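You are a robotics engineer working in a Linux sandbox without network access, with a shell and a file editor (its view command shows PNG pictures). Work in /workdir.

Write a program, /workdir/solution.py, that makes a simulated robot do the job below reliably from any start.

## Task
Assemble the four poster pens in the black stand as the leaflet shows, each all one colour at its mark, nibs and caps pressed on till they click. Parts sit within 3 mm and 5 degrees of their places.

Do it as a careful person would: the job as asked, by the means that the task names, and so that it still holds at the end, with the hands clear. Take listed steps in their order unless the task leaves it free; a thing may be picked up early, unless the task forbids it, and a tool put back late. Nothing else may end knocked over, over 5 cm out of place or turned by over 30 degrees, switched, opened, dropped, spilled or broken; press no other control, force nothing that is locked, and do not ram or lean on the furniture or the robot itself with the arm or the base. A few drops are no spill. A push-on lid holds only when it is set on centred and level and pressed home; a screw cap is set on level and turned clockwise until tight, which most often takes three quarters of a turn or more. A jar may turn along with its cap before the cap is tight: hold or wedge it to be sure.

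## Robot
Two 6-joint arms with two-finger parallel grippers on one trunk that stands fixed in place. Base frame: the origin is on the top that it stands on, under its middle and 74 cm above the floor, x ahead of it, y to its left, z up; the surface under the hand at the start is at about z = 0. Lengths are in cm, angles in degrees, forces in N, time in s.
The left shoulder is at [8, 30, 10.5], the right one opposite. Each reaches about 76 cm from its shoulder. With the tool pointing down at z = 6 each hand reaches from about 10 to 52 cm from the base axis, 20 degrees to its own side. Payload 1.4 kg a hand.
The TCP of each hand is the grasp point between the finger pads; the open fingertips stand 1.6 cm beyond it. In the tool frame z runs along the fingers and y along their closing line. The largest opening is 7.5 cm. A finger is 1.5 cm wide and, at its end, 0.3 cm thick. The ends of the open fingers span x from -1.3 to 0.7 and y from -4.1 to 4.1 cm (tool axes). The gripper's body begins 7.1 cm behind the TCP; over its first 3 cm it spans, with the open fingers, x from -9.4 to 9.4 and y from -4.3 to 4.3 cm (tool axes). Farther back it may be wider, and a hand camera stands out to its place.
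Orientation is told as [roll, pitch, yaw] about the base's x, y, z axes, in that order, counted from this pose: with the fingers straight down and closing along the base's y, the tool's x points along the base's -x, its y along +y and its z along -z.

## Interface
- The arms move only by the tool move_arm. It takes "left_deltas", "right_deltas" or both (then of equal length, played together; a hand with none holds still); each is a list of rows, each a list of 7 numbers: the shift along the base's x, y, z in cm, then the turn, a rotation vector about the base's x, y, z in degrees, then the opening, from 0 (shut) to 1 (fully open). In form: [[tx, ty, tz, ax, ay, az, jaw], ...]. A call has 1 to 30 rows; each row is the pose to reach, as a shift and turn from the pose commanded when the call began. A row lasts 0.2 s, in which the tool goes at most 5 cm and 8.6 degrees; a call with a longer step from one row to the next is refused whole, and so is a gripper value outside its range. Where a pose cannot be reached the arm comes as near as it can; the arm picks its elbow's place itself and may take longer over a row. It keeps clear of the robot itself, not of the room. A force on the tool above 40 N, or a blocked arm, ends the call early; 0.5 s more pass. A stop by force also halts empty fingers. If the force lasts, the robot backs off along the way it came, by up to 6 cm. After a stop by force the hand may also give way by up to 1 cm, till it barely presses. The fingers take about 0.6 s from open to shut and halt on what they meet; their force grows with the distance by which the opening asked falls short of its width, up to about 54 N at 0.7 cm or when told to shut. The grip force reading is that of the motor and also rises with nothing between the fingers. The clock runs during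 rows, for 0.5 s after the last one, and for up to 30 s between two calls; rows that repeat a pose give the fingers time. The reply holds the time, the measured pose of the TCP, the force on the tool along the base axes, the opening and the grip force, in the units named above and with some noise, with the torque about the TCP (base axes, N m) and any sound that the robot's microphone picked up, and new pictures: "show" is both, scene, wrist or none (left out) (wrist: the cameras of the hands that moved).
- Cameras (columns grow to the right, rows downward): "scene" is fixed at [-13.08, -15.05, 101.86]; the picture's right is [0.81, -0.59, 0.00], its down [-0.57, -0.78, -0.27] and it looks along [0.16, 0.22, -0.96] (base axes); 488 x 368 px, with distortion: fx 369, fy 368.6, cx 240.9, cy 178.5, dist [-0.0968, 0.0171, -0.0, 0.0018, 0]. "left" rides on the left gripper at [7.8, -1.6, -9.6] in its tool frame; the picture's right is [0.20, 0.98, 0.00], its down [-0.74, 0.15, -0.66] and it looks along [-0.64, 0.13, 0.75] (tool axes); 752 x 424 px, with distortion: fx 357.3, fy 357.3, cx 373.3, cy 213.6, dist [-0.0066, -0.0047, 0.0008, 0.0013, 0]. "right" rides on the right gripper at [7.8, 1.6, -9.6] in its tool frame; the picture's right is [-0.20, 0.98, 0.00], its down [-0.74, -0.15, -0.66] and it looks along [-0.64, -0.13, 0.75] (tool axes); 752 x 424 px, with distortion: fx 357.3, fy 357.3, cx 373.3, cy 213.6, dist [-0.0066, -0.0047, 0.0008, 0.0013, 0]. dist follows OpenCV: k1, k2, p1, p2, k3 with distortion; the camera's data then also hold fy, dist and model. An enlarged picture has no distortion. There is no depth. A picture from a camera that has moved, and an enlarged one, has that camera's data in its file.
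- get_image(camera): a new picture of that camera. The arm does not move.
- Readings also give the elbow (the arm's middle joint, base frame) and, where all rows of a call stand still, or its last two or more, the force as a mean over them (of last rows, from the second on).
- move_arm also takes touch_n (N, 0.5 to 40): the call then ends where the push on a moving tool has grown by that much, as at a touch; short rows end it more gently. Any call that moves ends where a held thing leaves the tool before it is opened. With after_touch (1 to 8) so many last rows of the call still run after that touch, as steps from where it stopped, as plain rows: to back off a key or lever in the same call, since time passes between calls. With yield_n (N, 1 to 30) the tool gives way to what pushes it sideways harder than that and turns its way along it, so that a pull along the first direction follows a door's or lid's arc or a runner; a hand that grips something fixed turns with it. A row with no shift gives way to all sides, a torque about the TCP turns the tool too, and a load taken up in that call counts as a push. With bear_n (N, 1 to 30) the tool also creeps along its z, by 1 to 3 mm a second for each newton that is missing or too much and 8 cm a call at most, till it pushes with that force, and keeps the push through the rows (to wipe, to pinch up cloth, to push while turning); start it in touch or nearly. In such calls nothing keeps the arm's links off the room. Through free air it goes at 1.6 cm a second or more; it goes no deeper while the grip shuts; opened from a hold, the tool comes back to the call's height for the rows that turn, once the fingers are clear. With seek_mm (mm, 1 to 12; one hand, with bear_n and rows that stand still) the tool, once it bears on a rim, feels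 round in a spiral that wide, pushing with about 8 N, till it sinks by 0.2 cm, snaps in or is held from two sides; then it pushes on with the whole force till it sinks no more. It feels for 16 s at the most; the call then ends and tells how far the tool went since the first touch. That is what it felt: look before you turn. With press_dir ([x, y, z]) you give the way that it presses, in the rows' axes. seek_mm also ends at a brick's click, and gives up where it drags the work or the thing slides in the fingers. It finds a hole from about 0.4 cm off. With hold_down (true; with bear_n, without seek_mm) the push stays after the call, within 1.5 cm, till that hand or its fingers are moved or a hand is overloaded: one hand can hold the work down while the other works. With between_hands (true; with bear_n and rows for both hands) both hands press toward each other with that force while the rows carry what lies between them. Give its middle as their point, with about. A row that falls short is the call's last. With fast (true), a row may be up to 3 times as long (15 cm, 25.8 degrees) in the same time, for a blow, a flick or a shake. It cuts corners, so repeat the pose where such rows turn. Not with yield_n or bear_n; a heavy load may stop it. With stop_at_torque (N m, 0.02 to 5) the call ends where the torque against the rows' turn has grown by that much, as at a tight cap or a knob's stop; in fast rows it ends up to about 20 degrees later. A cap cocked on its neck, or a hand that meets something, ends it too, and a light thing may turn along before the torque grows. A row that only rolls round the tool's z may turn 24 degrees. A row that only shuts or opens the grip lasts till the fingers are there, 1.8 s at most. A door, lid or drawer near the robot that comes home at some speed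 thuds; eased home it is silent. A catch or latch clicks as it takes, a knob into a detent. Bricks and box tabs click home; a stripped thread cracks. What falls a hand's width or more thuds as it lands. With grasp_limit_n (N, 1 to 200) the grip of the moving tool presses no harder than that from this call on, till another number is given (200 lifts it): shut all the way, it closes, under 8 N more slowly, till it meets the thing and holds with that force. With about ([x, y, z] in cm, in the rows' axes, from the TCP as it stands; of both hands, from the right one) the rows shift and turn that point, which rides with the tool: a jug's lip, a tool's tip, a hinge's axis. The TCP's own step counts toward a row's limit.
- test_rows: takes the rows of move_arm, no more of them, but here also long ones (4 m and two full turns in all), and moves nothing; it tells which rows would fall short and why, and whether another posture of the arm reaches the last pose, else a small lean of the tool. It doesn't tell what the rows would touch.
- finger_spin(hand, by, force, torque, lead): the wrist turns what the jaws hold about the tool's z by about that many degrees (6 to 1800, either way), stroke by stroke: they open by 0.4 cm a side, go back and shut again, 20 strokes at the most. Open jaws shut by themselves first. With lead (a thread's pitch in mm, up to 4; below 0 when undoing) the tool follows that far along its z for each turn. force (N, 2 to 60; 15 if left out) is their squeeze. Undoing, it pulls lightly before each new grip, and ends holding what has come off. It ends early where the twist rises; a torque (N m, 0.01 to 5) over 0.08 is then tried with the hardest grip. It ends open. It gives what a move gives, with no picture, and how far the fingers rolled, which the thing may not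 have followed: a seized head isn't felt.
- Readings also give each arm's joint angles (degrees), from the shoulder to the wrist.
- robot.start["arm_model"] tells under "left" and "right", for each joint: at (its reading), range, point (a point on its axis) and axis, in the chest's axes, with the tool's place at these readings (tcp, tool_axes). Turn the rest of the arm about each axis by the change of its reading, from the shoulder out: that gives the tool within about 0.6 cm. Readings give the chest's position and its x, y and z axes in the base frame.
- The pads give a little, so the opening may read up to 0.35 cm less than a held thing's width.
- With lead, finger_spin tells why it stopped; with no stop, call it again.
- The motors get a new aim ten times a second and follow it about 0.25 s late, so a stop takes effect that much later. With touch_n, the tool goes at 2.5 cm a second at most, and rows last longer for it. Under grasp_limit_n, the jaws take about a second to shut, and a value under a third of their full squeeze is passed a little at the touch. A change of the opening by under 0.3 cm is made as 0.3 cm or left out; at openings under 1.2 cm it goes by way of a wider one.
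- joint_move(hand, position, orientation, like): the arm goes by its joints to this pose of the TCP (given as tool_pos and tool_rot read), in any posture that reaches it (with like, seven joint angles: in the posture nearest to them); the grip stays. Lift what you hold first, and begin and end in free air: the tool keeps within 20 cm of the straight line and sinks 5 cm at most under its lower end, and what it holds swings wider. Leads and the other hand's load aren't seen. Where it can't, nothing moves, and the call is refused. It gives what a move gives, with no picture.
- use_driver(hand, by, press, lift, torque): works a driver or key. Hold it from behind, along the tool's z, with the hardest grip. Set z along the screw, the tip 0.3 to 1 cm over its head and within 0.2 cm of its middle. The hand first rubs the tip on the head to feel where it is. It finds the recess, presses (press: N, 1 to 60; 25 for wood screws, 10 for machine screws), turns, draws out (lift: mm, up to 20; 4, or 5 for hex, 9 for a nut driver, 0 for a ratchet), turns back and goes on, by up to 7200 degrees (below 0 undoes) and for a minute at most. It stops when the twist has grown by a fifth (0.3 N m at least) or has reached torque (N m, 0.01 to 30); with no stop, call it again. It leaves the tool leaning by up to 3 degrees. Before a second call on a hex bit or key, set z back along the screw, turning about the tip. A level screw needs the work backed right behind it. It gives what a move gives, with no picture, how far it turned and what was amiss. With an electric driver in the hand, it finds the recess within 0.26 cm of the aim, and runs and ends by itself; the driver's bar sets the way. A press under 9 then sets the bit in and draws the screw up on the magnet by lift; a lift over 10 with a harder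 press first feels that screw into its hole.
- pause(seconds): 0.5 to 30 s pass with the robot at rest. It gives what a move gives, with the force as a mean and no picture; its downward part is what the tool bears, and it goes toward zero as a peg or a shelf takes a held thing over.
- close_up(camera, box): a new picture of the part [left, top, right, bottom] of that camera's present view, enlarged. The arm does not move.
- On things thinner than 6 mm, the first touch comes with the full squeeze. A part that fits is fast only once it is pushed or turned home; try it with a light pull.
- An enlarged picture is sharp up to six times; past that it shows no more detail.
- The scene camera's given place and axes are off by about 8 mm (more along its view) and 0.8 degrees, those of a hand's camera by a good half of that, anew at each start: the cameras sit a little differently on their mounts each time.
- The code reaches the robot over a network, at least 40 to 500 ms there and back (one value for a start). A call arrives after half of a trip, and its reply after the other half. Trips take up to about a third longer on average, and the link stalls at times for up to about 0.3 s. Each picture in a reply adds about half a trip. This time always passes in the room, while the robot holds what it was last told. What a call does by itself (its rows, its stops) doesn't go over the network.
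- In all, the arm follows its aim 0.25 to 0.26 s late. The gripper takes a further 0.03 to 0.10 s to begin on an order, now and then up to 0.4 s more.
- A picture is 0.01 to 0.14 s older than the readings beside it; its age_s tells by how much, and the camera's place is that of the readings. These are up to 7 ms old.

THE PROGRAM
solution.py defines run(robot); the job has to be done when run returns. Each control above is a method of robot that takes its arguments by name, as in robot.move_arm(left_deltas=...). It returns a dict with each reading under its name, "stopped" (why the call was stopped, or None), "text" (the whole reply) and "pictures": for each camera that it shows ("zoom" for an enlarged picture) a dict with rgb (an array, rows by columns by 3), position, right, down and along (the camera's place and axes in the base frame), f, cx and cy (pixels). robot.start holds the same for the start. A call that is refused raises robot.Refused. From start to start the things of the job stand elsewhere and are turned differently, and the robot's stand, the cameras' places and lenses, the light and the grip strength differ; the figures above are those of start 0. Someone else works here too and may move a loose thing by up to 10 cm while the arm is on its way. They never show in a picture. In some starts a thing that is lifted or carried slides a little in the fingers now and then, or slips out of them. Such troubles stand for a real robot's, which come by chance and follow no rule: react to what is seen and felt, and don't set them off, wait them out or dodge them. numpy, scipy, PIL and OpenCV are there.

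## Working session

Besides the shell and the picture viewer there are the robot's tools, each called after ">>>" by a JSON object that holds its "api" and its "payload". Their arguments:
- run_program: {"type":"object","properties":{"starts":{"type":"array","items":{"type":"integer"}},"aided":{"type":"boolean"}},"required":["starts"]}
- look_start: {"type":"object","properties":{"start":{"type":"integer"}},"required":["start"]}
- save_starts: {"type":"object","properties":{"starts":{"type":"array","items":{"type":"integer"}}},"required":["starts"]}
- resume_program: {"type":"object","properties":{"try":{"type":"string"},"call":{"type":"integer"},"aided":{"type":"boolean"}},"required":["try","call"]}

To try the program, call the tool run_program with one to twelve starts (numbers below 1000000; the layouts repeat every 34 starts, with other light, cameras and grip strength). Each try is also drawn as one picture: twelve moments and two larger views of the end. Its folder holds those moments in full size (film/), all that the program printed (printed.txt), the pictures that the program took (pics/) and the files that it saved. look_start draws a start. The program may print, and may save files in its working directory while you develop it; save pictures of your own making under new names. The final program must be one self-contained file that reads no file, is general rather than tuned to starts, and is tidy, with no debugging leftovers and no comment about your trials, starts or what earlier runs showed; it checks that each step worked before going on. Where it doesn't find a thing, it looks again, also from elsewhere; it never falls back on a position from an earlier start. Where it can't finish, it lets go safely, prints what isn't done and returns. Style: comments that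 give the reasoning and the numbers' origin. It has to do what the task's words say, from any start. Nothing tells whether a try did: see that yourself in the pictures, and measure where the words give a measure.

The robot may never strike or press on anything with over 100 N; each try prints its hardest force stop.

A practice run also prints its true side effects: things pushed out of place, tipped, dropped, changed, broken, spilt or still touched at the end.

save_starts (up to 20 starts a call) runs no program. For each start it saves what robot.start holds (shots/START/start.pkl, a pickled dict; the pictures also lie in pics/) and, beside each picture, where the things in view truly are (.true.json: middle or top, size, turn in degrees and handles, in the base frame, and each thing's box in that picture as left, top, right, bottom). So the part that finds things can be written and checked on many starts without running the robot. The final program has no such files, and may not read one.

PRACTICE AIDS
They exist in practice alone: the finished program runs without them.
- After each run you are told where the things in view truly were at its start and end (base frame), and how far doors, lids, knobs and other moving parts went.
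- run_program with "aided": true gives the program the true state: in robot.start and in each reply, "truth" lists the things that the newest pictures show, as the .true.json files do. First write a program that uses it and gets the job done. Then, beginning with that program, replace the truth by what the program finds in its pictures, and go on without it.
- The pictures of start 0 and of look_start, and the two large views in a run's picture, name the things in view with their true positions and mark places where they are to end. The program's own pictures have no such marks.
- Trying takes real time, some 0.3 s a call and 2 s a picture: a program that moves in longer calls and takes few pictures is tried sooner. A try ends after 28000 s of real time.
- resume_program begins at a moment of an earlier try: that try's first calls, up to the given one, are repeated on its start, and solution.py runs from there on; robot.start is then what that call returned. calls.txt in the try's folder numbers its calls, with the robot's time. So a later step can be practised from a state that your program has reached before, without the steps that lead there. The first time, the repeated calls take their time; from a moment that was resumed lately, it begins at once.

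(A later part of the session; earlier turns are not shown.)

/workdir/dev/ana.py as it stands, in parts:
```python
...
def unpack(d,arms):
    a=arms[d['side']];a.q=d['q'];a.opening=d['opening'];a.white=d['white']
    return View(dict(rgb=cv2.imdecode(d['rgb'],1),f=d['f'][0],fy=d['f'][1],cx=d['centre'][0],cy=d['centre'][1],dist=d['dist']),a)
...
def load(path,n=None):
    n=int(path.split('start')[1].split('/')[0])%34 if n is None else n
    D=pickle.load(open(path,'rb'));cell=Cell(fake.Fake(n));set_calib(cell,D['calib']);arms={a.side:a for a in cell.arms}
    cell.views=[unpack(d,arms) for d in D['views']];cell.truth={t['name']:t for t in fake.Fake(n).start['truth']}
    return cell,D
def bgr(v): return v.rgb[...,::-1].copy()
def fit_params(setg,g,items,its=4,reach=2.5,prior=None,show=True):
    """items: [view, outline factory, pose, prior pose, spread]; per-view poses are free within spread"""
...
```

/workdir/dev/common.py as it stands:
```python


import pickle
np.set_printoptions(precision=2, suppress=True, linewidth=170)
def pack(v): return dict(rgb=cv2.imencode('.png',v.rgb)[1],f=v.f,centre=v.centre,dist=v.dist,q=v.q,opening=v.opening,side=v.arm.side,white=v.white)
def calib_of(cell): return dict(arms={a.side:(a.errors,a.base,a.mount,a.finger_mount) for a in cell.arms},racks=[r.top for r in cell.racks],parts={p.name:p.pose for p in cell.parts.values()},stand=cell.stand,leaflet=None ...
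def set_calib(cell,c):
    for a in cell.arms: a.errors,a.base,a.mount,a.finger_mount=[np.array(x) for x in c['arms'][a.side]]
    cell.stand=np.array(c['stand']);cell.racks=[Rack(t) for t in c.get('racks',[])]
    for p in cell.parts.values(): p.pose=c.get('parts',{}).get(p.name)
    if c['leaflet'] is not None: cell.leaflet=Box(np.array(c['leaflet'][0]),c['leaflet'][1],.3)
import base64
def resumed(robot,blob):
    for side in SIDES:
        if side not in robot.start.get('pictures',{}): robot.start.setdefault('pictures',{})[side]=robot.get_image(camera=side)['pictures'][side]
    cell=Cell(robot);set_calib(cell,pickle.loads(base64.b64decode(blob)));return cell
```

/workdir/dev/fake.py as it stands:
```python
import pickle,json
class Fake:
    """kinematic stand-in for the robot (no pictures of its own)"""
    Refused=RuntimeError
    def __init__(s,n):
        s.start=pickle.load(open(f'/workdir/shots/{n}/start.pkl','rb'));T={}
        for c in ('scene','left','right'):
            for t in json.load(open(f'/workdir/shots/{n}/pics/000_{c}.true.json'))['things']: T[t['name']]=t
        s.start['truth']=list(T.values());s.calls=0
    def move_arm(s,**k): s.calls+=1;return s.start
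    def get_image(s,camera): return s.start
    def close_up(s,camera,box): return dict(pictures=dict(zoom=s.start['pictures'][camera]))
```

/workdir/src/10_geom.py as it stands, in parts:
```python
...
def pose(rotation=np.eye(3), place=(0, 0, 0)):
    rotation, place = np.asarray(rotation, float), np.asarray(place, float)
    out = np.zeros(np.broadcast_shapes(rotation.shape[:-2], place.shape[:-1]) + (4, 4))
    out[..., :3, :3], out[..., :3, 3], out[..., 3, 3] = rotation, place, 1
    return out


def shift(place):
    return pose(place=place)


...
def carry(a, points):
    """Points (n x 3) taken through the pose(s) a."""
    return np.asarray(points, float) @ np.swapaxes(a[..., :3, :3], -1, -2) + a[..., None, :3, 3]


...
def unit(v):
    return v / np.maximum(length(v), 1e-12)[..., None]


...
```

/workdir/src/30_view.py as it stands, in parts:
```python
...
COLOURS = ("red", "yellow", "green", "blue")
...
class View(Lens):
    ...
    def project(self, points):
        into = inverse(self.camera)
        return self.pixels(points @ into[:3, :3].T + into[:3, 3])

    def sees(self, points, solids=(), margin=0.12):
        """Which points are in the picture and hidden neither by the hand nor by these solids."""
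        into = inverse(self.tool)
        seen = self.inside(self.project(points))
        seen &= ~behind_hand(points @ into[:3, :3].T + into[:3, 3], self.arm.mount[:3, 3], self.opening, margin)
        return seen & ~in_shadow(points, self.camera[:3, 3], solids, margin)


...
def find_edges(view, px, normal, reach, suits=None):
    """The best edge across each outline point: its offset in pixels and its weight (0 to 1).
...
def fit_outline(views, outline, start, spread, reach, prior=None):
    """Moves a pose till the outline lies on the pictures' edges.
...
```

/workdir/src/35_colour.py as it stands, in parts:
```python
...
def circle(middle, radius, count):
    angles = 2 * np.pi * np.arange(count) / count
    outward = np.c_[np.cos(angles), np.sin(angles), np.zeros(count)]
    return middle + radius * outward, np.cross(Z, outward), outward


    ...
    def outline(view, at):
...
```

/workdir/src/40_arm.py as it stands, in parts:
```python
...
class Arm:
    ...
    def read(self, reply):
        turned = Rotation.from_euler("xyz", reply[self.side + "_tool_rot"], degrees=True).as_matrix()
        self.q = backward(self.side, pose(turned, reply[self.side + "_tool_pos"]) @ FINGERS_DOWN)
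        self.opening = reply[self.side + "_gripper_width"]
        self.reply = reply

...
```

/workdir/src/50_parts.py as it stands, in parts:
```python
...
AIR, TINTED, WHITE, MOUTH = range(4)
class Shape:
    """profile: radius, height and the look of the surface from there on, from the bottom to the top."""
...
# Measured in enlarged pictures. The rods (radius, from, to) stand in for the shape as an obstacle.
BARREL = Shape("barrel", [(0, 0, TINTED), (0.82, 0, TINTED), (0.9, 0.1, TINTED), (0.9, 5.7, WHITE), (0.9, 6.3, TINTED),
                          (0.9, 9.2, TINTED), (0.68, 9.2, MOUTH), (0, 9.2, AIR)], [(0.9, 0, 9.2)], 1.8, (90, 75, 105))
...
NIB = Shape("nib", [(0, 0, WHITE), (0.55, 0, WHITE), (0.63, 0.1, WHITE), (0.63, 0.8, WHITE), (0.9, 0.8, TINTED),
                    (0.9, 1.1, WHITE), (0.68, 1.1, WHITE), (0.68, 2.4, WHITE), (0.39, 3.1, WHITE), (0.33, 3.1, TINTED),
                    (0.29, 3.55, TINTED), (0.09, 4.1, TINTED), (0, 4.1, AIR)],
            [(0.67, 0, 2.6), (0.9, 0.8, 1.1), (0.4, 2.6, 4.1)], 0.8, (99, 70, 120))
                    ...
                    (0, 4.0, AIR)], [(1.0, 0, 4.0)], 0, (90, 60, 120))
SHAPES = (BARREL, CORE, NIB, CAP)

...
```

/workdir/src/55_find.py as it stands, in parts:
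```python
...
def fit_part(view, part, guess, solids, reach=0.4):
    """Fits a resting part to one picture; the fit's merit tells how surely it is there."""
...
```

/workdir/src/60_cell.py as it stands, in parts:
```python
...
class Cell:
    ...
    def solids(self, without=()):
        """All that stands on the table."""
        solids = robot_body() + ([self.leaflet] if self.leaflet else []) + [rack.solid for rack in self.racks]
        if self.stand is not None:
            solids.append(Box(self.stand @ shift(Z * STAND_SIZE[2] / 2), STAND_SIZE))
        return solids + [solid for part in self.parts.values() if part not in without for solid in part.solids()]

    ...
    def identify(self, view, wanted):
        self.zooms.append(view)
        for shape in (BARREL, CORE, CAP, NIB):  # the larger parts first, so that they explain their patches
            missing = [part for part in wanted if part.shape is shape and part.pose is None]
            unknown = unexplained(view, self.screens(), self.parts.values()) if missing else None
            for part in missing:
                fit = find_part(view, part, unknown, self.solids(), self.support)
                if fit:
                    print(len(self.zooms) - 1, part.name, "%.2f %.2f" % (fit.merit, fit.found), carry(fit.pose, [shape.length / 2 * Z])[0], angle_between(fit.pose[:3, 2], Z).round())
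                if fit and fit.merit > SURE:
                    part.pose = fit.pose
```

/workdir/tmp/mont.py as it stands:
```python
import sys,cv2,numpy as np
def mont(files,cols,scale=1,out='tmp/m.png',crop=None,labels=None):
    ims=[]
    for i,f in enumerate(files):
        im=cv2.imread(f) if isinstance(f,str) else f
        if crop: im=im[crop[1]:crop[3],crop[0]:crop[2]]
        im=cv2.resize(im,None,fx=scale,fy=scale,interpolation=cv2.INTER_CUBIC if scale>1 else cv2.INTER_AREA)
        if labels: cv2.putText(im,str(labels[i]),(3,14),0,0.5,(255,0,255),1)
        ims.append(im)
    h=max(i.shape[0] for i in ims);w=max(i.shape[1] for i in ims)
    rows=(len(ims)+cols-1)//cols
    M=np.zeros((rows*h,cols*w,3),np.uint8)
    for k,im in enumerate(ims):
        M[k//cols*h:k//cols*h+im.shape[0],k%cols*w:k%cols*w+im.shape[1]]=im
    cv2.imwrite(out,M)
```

View /workdir/tmp/a.png

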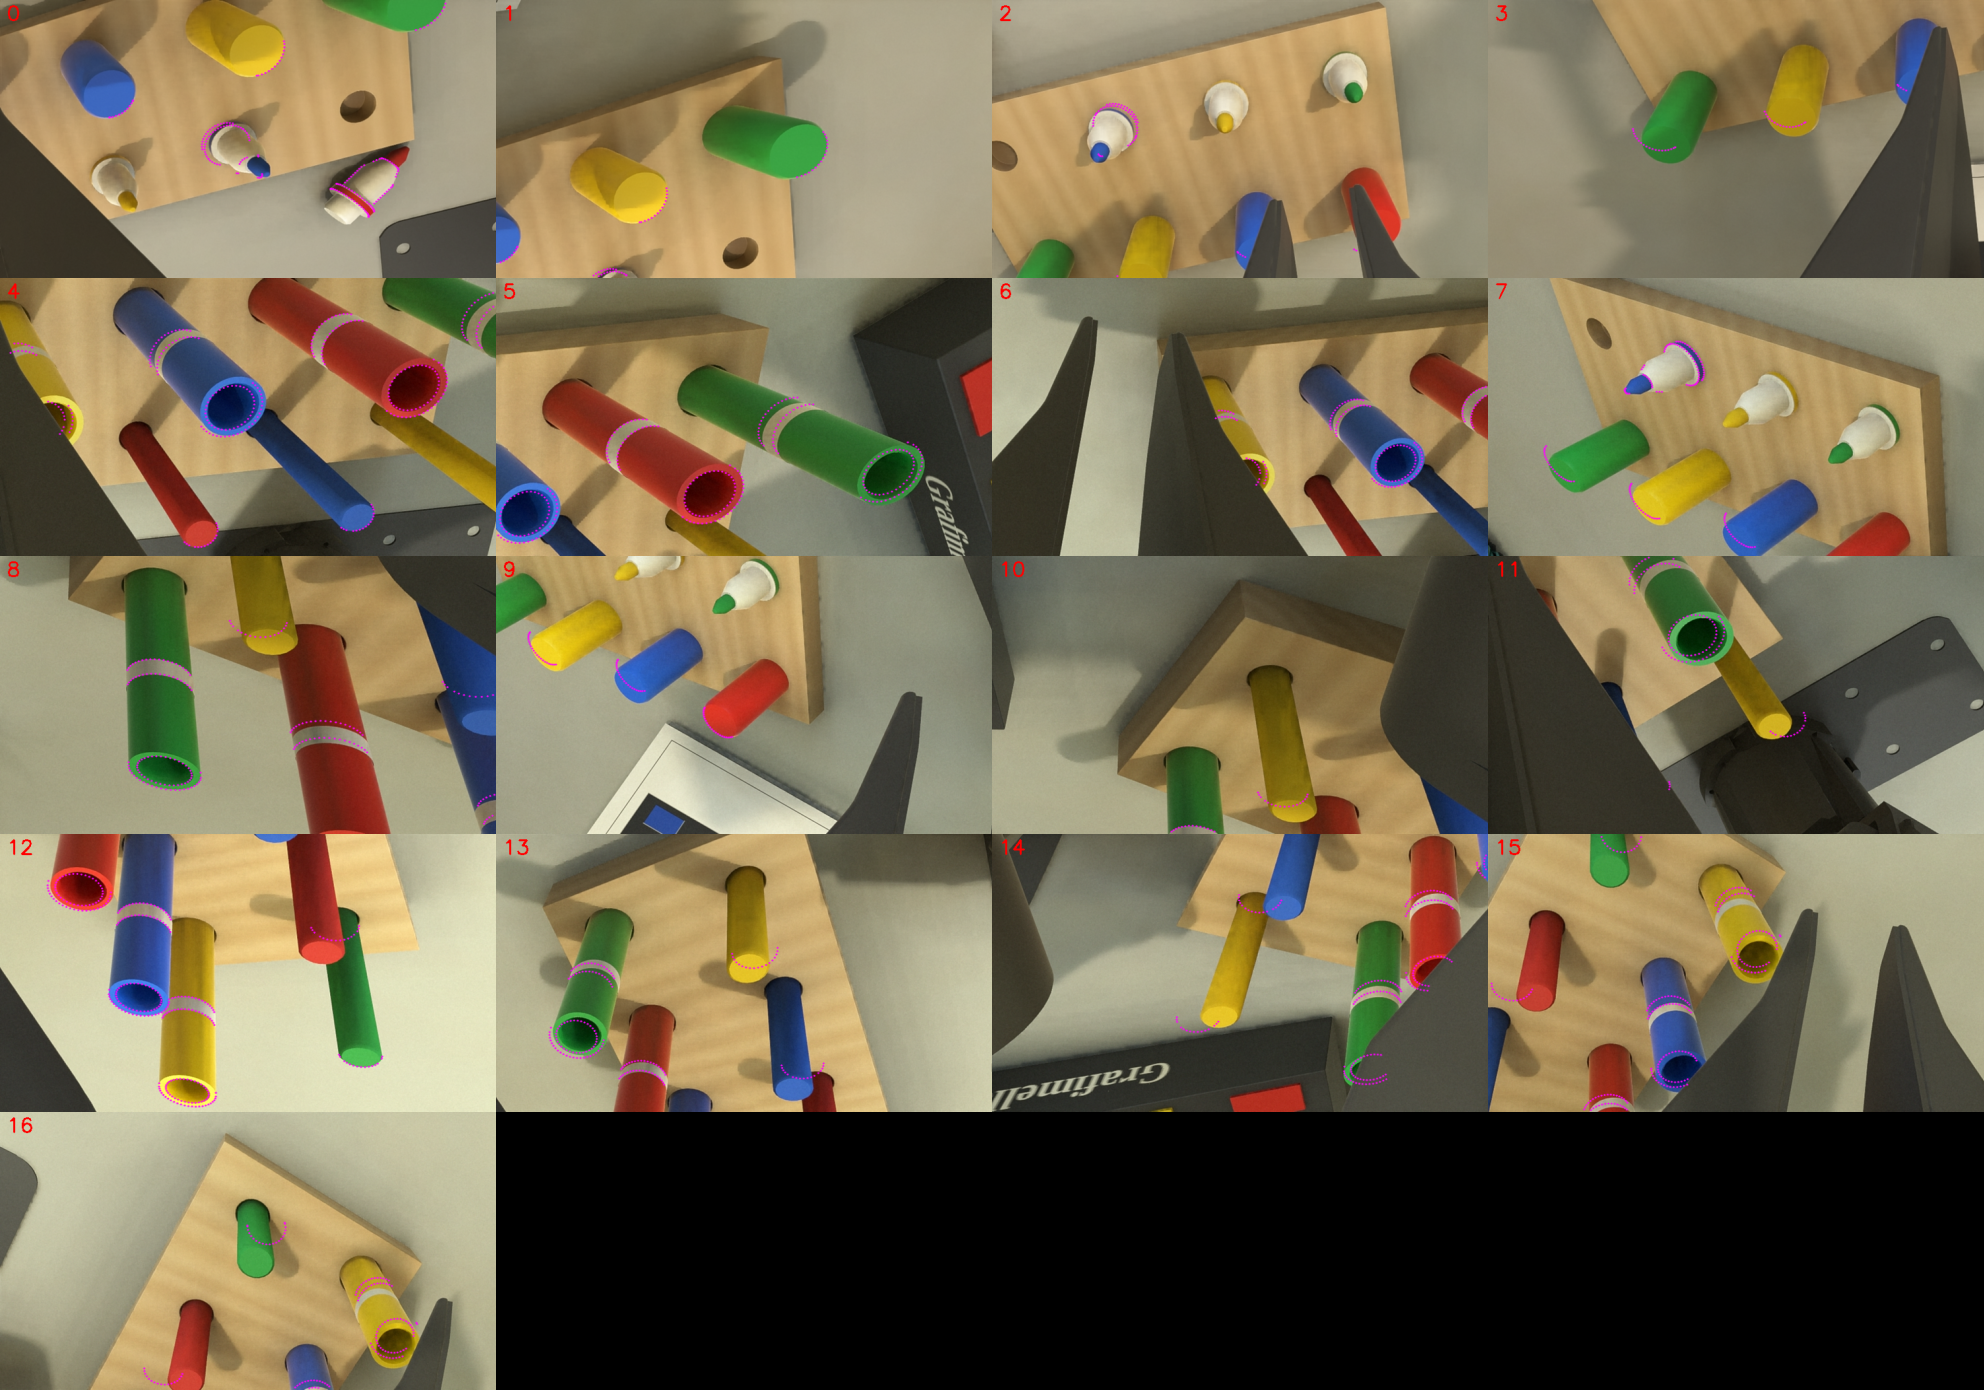

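```bash
cd /workdir && python3 - <<'E'
import json
for c in ('scene',):
    for t in json.load(open(f'/workdir/shots/17/pics/000_{c}.true.json'))['things']:
        if 'red' in t['name'] or 'blue' in t['name'] or 'rack' in t['name'] or 'stand' in t['name']: print(t)
E
cat > tmp/v2.py <<'E'
exec(open('/workdir/dev/ana.py').read())
cell,D=load('/workdir/runs/015_start17/survey.pkl')
arms={a.side:a for a in cell.arms}
Zs=[unpack(d,arms) for d in D['zooms']]
print([round(z.zoom,2) for z in Zs])
def crop(v,c,r,s):
    im=bgr(v);x,y=c;return cv2.resize(im[max(y-r,0):y+r,max(x-r,0):x+r],None,fx=s,fy=s,interpolation=cv2.INTER_CUBIC)
mont([crop(Zs[0],(560,280),90,3.5),crop(Zs[7],(280,140),90,3.5),crop(Zs[2],(535,120),90,3.5),crop(Zs[5],(325,320),90,3.5),crop(Zs[1],(420,210),110,2.86),crop(Zs[12],(490,130),110,2.86)],3,out='/workdir/tmp/a.png')
E
python3 tmp/v2.py
```

```text
{'name': 'iron pen stand', 'centre': [15.5, 12.7, 1.9], 'size': [20.0, 7.2, 3.8], 'yaw': -150.0, 'tilt': 0, 'foot_top_z': [0.0, 3.8], 'box': [180, 148, 238, 232]}
{'name': 'red pen barrel', 'centre': [21.6, 33.0, 5.2], 'size': [1.8, 1.8, 9.2], 'yaw': -90.0, 'tilt': 0, 'foot_top_z': [0.6, 9.8], 'box': [171, 103, 181, 130]}
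{'name': 'red ink core', 'centre': [16.4, 38.0, 4.6], 'size': [1.2, 1.2, 7.9], 'yaw': -90.0, 'tilt': 0, 'foot_top_z': [0.6, 8.5], 'box': [143, 108, 152, 128]}
{'name': 'blue pen barrel', 'centre': [21.6, 38.0, 5.2], 'size': [1.8, 1.8, 9.2], 'yaw': -90.0, 'tilt': 0, 'foot_top_z': [0.6, 9.8], 'box': [158, 93, 169, 119]}
{'name': 'blue ink core', 'centre': [16.4, 33.0, 4.6], 'size': [1.2, 1.2, 7.9], 'yaw': -90.0, 'tilt': 0, 'foot_top_z': [0.6, 8.5], 'box': [155, 119, 164, 139]}
{'name': 'red pen nib', 'centre': [12.3, -19.6, 0.7], 'size': [1.8, 1.8, 4.1], 'yaw': -138.0, 'tilt': 100, 'foot_top_z': [-0.9, 2.3], 'box': [291, 290, 312, 300]}
{'name': 'red pen cap', 'centre': [21.6, -4.0, 3.4], 'size': [2.0, 2.0, 4.0], 'yaw': -90.0, 'tilt': 0, 'foot_top_z': [1.4, 5.4], 'box': [275, 207, 286, 223]}
{'name': 'blue pen nib', 'centre': [16.4, -14.0, 2.7], 'size': [1.8, 1.8, 4.1], 'yaw': -90.0, 'tilt': 0, 'foot_top_z': [0.6, 4.7], 'box': [292, 257, 301, 268]}
{'name': 'blue pen cap', 'centre': [21.6, -9.0, 3.4], 'size': [2.0, 2.0, 4.0], 'yaw': -90.0, 'tilt': 0, 'foot_top_z': [1.4, 5.4], 'box': [292, 221, 303, 238]}
[np.float64(2.9), np.float64(2.87), np.float64(2.52), np.float64(2.78), np.float64(3.1), np.float64(3.13), np.float64(2.54), np.float64(3.54), np.float64(3.46), np.float64(3.29), np.float64(3.01), np.float64(3.1), np.float64(3.34), np.float64(2.72), np.float64(2.78), np.float64(2.62), np.float64(2.47)]
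```

View /workdir/tmp/a.png

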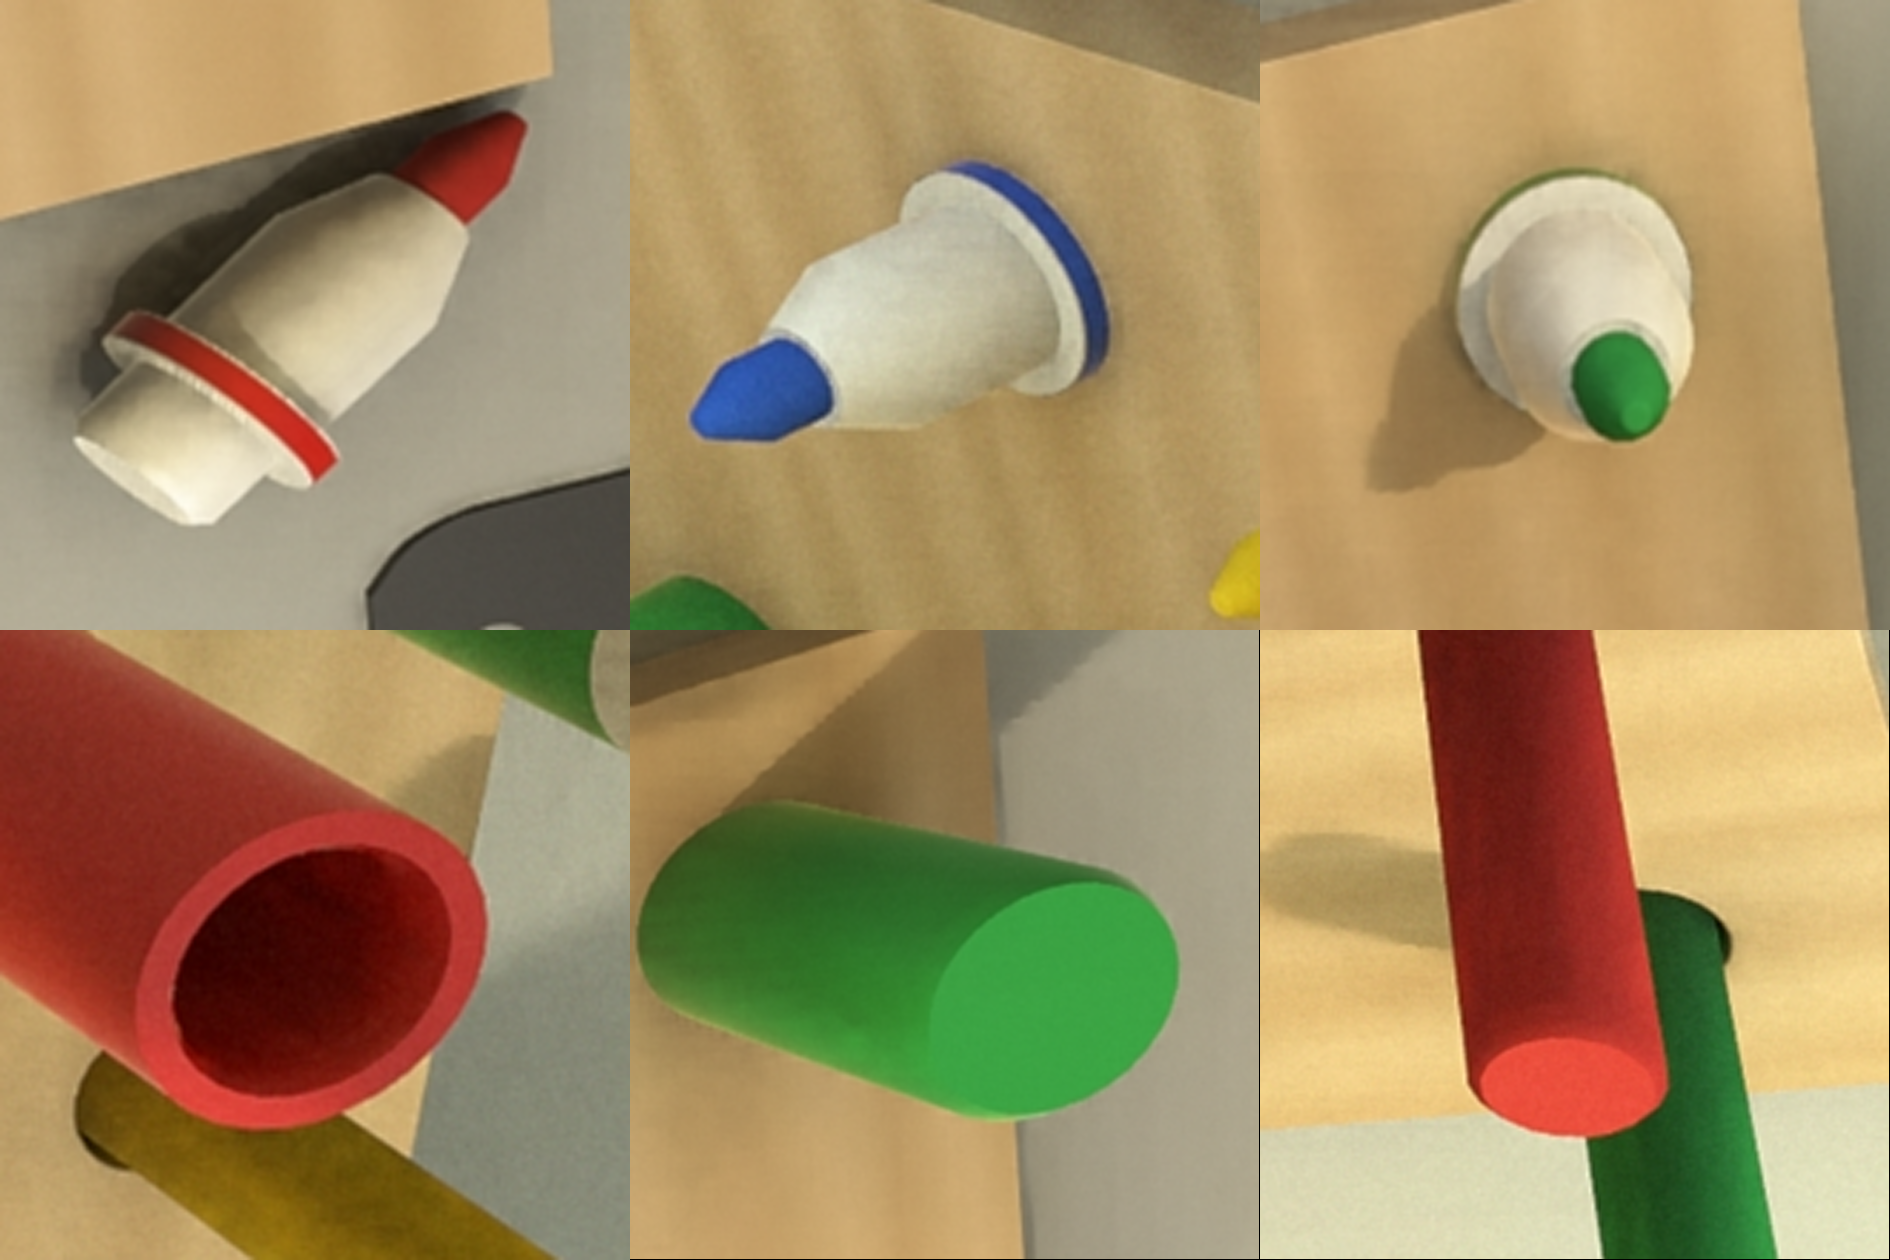

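```bash
cd /workdir && cat > tmp/v3.py <<'E'
exec(open('/workdir/dev/ana.py').read())
cell,D=load('/workdir/runs/015_start17/survey.pkl')
arms={a.side:a for a in cell.arms}
Zs=[unpack(d,arms) for d in D['zooms']]
nm={'barrel':'pen barrel','core':'ink core','nib':'pen nib','cap':'pen cap'}
for p in cell.parts.values():
    t=cell.truth.get(COLOURS[p.colour]+' '+nm[p.shape.name])
    if p.name=='green core': t=dict(centre=[16.4,43,4.55],tilt=0,foot_top_z=[.6,0])
    if t['tilt']==0:
        c=np.array(t['centre'])+([.87,.44,0] if t['centre'][1]>10 else [1.1,.4,0]);c[2]=t['foot_top_z'][0];p.pose=shift(c)
def mk(name,g):
    if name=='barrel': return Shape("barrel", [(0, 0, TINTED), (0.82, 0, TINTED), (g[0], 0.1, TINTED), (g[0], g[1], WHITE), (g[0], g[2], TINTED),(g[0], 9.2, TINTED), (g[3], 9.2, MOUTH), (0, 9.2, AIR)], [(0.9, 0, 9.2)], 1.8, (90, 75, 105))
    if name=='core': return Shape("core", [(0, 0, TINTED), (g[1], 0, TINTED), (g[0], g[2], TINTED), (g[0], 7.9-g[2], TINTED), (g[1], 7.9, TINTED),(0, 7.9, AIR)], [(0.6, 0, 7.9)], 1.8, (90, 72))
    if name=='cap': return Shape("cap", [(0, 0, MOUTH), (0.74, 0, TINTED), (g[0], 0, TINTED), (g[3], g[2], TINTED), (g[1], 4.0, TINTED),(0, 4.0, AIR)], [(1.0, 0, 4.0)], 0, (90, 60, 120))
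    if name=='nib': return Shape("nib", [(0, 0, WHITE), (g[0], 0, WHITE), (g[1], g[2], WHITE), (g[1], 0.8, WHITE), (0.9, 0.8, TINTED),
                    (0.9, g[3], WHITE), (g[4], g[3], WHITE), (g[5], g[6], WHITE), (g[7], g[8], WHITE), (g[9], g[8], TINTED),
                    (g[10], g[11], TINTED), (g[12], 4.1, TINTED), (0, 4.1, AIR)],NIB.rods,.8,NIB.lying)
G0=dict(barrel=[.9,5.6,6.3,.68],core=[.58,.52,.1],cap=[.98,.88,3.75,.98],nib=[.55,.63,.15,1.06,.68,.66,2.3,.39,3.1,.33,.29,3.6,.1])
out=[]
for S in SHAPES:
    items=[];ps=[p for p in cell.parts.values() if p.shape is S]
    def setg(g):
        s=mk(S.name,g)
        for p in ps: p.shape=s
    setg(G0[S.name])
    for v in Zs:
        for p in ps:
            if v.sees(carry(p.pose,np.linspace(S.sunk+.4,S.length,8)[:,None]*Z),cell.solids([p])).mean()<.85: continue
            sol=cell.solids([p]);up=p.pose[2,2]>.9
            sp=[.5,.5,.1,1.5,1.5,.01] if up else [.5,.5,.5,5,5,.01]
            f=fit_outline([v],p.outline(sol),p.pose,sp,.6)
            f=fit_outline([v],p.outline(sol),f.pose,sp,.2,p.pose)
            if f.found>.45: items.append([v,(lambda p=p,sol=sol:p.outline(sol)),f.pose,p.pose,sp])
    g=fit_params(setg,G0[S.name],items,6,prior=[.1]*len(G0[S.name]))
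    for v,m,at,pr,_ in items[:6]:
        P=carry(at,m()(v,at)[0]);px=v.project(P);c=(px.min(0)+px.max(0))/2;r=max(np.ptp(px,axis=0))/2+10;s=160/r
        im=cv2.warpAffine(bgr(v),np.c_[s*np.eye(2),160-s*c],(320,320),flags=cv2.INTER_CUBIC)
        for u in (px-c)*s+160: cv2.circle(im,tuple((u*16).round().astype(int)),12,(255,0,255),-1,cv2.LINE_AA,4)
        out.append(im)
    while len(out)%6: out.append(out[0]*0)
    print([ (at[:3,3]-pr[:3,3]).round(2).tolist() for v,m,at,pr,_ in items])
mont(out,6,out='/workdir/tmp/a.png')
E
python3 tmp/v3.py
```

```text
15 [0.905, 5.733, 6.345, 0.717] +- [0.002, 0.012, 0.01, 0.002] res 0.21 found 0.77
[[-0.24, 0.03, -0.0], [-0.26, 0.1, 0.06], [-0.24, 0.06, 0.01], [-0.23, 0.01, -0.05], [-0.26, 0.14, 0.05], [0.0, 0.28, 0.01], [0.06, 0.25, -0.01], [-0.24, 0.38, -0.0], [-0.22, 0.29, -0.01], [-0.16, 0.15, -0.03], [0.14, -0.05, -0.01], [0.17, -0.09, -0.0], [-0.01, 0.08, 0.02], [0.09, 0.03, 0.01], [-0.0, 0.07, 0.02]]
12 [0.583, 0.514, 0.095] +- [0.002, 0.036, 0.041] res 0.28 found 0.92
[[-0.36, 0.04, 0.0], [-0.3, 0.01, 0.0], [-0.37, 0.07, -0.0], [-0.07, 0.24, 0.01], [-0.12, 0.12, 0.05], [-0.3, 0.2, -0.02], [-0.22, 0.06, -0.01], [-0.25, 0.15, -0.02], [0.1, -0.12, -0.02], [0.01, -0.04, 0.02], [0.02, -0.03, 0.01], [-0.04, 0.03, 0.02]]
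11 [0.497, 0.631, 0.144, 1.073, 0.68, 0.684, 2.396, 0.406, 3.103, 0.319, 0.318, 3.606, 0.093] +- [0.043, 0.014, 0.055, 0.009, 0.008, 0.005, 0.025, 0.009, 0.014, 0.005, 0.006, 0.024, 0.012] res 0.28 found 0.75
[[-0.01, 0.01, -0.01], [-0.28, -0.05, 0.01], [-0.26, -0.06, 0.01], [-0.15, -0.03, 0.02], [-0.14, -0.01, 0.01], [-0.13, -0.04, 0.01], [-0.27, 0.16, -0.04], [-0.3, 0.15, -0.01], [-0.26, 0.18, -0.07], [-0.26, 0.14, -0.02], [-0.28, 0.13, -0.01]]
12 [0.967, 0.884, 3.749, 0.975] +- [0.005, 0.01, 0.026, 0.003] res 0.19 found 0.92
[[-0.2, 0.03, 0.09], [-0.29, -0.02, -0.01], [-0.2, 0.0, 0.1], [-0.2, -0.04, 0.02], [-0.19, 0.02, 0.1], [-0.11, -0.02, -0.04], [-0.34, 0.28, -0.04], [-0.29, 0.29, -0.1], [-0.28, 0.19, -0.08], [-0.26, 0.14, -0.06], [-0.32, 0.26, -0.02], [-0.25, 0.17, -0.07]]
```

View /workdir/tmp/a.png

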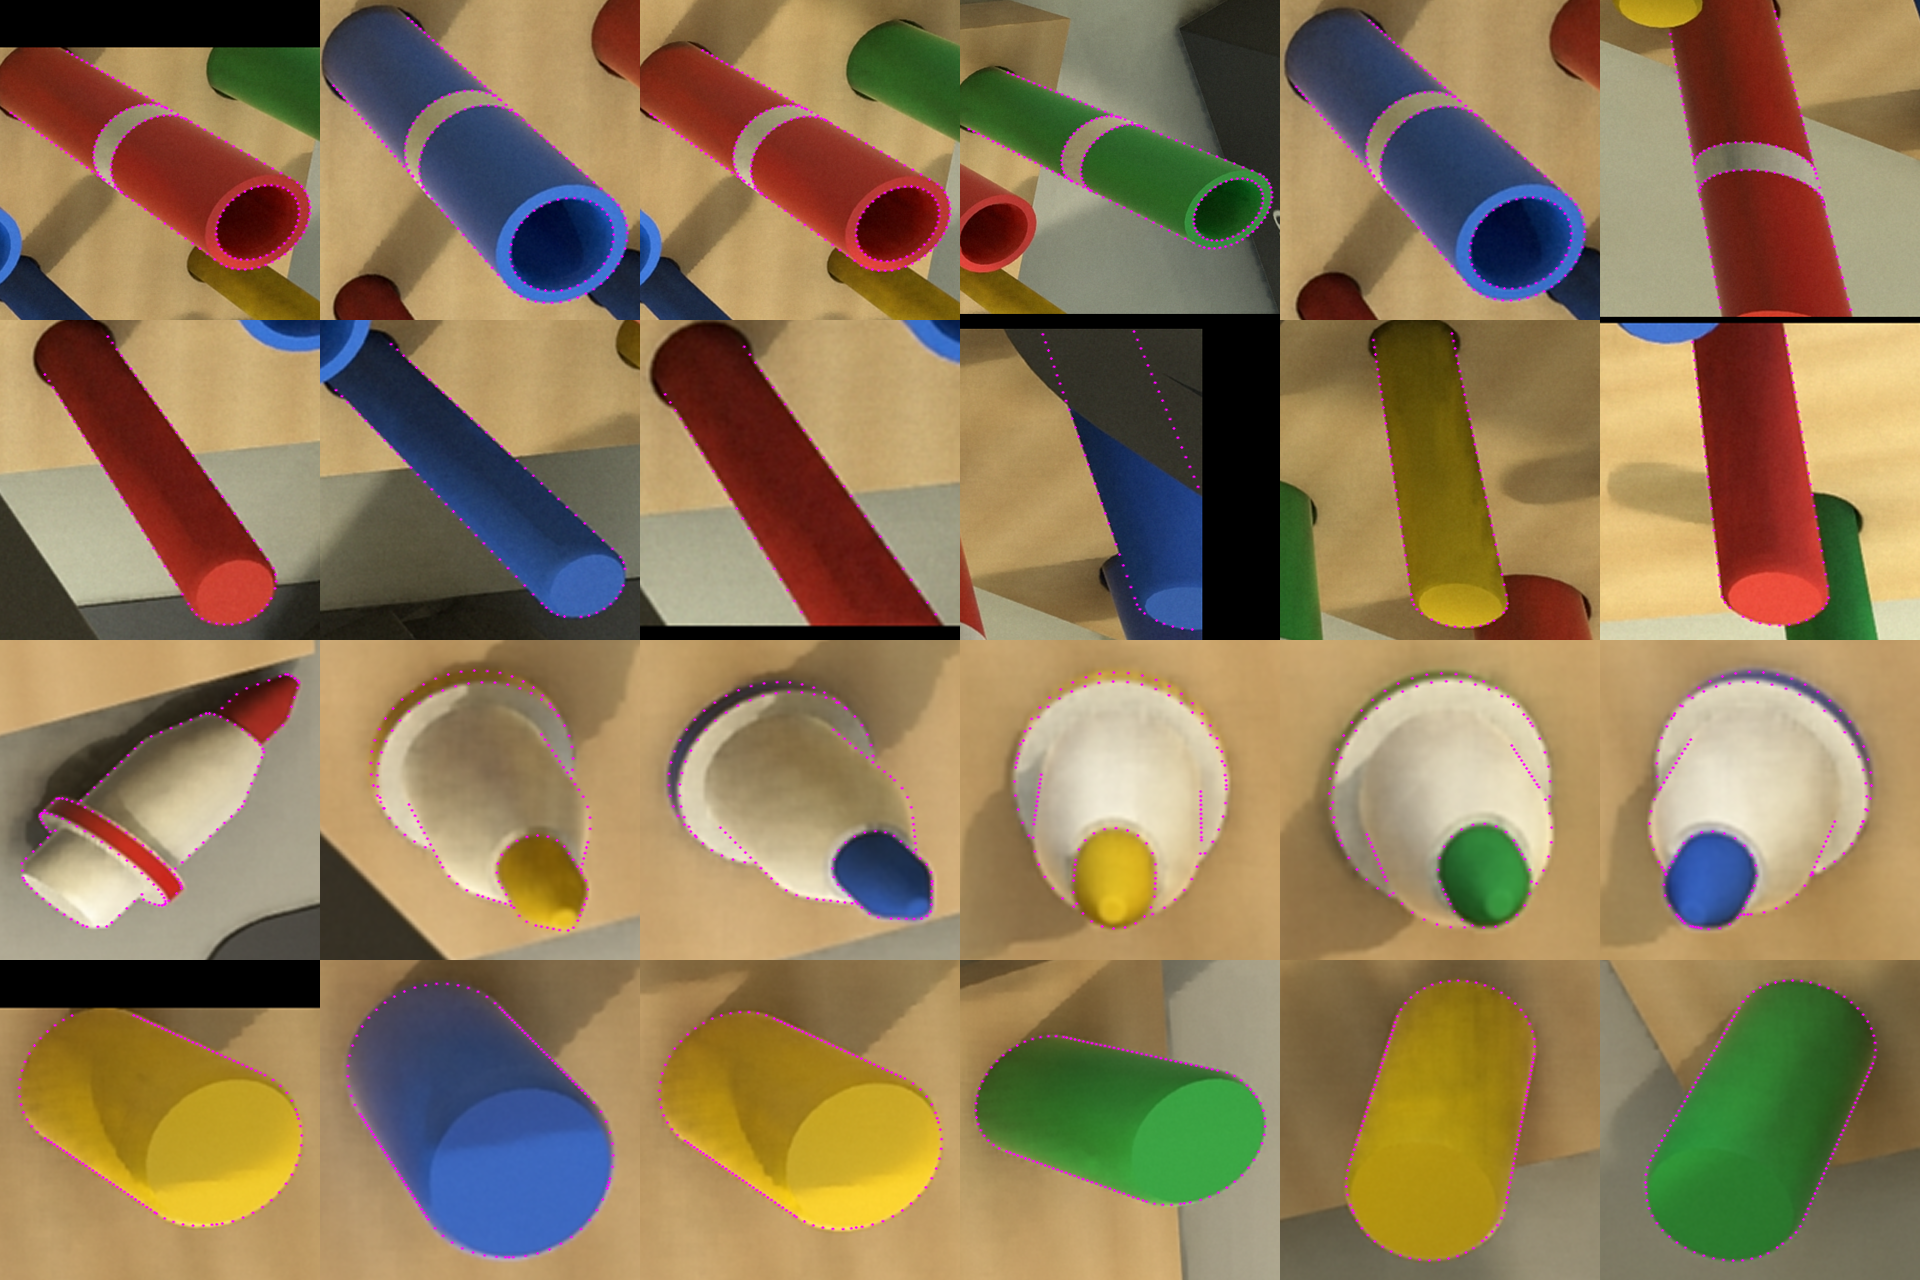

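```bash
cd /workdir && python3 - <<'E'
import re
s=open('src/50_parts.py').read()
a=s.index('BARREL = Shape');b=s.index('SHAPES = ')
s=s[:a]+'''BARREL = Shape("barrel", [(0, 0, TINTED), (0.82, 0, TINTED), (0.9, 0.1, TINTED), (0.9, 5.73, WHITE), (0.9, 6.34, TINTED),
                          (0.9, 9.2, TINTED), (0.715, 9.2, MOUTH), (0, 9.2, AIR)], [(0.9, 0, 9.2)], 1.8, (90, 75, 105))
CORE = Shape("core", [(0, 0, TINTED), (0.51, 0, TINTED), (0.58, 0.12, TINTED), (0.58, 7.78, TINTED), (0.51, 7.9, TINTED),
                      (0, 7.9, AIR)], [(0.58, 0, 7.9)], 1.8, (90, 72))
NIB = Shape("nib", [(0, 0, WHITE), (0.5, 0, WHITE), (0.63, 0.15, WHITE), (0.63, 0.8, WHITE), (0.9, 0.8, TINTED),
                    (0.9, 1.08, WHITE), (0.68, 1.08, WHITE), (0.68, 2.4, WHITE), (0.405, 3.1, WHITE), (0.32, 3.1, TINTED),
                    (0.32, 3.6, TINTED), (0.095, 4.1, TINTED), (0, 4.1, AIR)],
            [(0.67, 0, 2.6), (0.9, 0.8, 1.1), (0.4, 2.6, 4.1)], 0.8, (99, 70, 120))
CAP = Shape("cap", [(0, 0, MOUTH), (0.76, 0, TINTED), (0.975, 0, TINTED), (0.975, 3.75, TINTED), (0.88, 4.0, TINTED),
                    (0, 4.0, AIR)], [(0.98, 0, 4.0)], 0, (90, 60, 120))
'''+s[b:]
open('src/50_parts.py','w').write(s)
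E
cat >> dev/ana.py <<'E'
def show_fit(v,outline,at,size=320):
    P,T,O,suits=outline(v,at);px=v.project(carry(at,P));nn=unit(v.project(carry(at,P+.01*T))-px)[:,::-1]*[1,-1];nn*=np.sign(((v.project(carry(at,P+.01*O))-px)*nn).sum(1))[:,None]
    m,w=find_edges(v,px,nn,2.0,suits);c=(px.min(0)+px.max(0))/2;r=max(np.ptp(px,axis=0))/2+10;s=size/2/r
    im=cv2.warpAffine(bgr(v),np.c_[s*np.eye(2),size/2-s*c],(size,size),flags=cv2.INTER_CUBIC)
    for u,mm,ww in zip((px-c)*s+size/2,m,w): cv2.circle(im,tuple((u*16).round().astype(int)),20,(255,255,0) if abs(mm)<1.2 and ww>.15 else (255,0,255) if ww<=.15 else (0,0,0),-1,cv2.LINE_AA,4)
    return im
E
cat > tmp/v4.py <<'E'
exec(open('/workdir/dev/ana.py').read())
cell,D=load('/workdir/runs/015_start17/survey.pkl')
arms={a.side:a for a in cell.arms}
Zs=[unpack(d,arms) for d in D['zooms']]
nm={'barrel':'pen barrel','core':'ink core','nib':'pen nib','cap':'pen cap'}
for p in cell.parts.values():
    t=cell.truth.get(COLOURS[p.colour]+' '+nm[p.shape.name])
    if p.name=='green core': t=dict(centre=[16.4,43,4.55],tilt=0,foot_top_z=[.6,0])
    if t['tilt']==0:
        c=np.array(t['centre'])+([.7,.55,0] if t['centre'][1]>10 else [.9,.45,0]);c[2]=t['foot_top_z'][0];p.pose=shift(c)
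out=[]
for S,n in ((BARREL,12),(NIB,12)):
    k=0
    for v in Zs:
        for p in [p for p in cell.parts.values() if p.shape is S]:
            if v.sees(carry(p.pose,np.linspace(S.sunk+.4,S.length,8)[:,None]*Z),cell.solids([p])).mean()<.85 or k>=n: continue
            sol=cell.solids([p]);f=fit_part(v,p,p.pose,sol);im=show_fit(v,p.outline(sol),f.pose);k+=1
            cv2.putText(im,'%.2f %.2f'%(f.merit,f.found),(3,20),0,.6,(255,255,255),2);out.append(im)
mont(out,6,out='/workdir/tmp/a.png')
E
python3 tmp/v4.py
```

```text
(no output)
```

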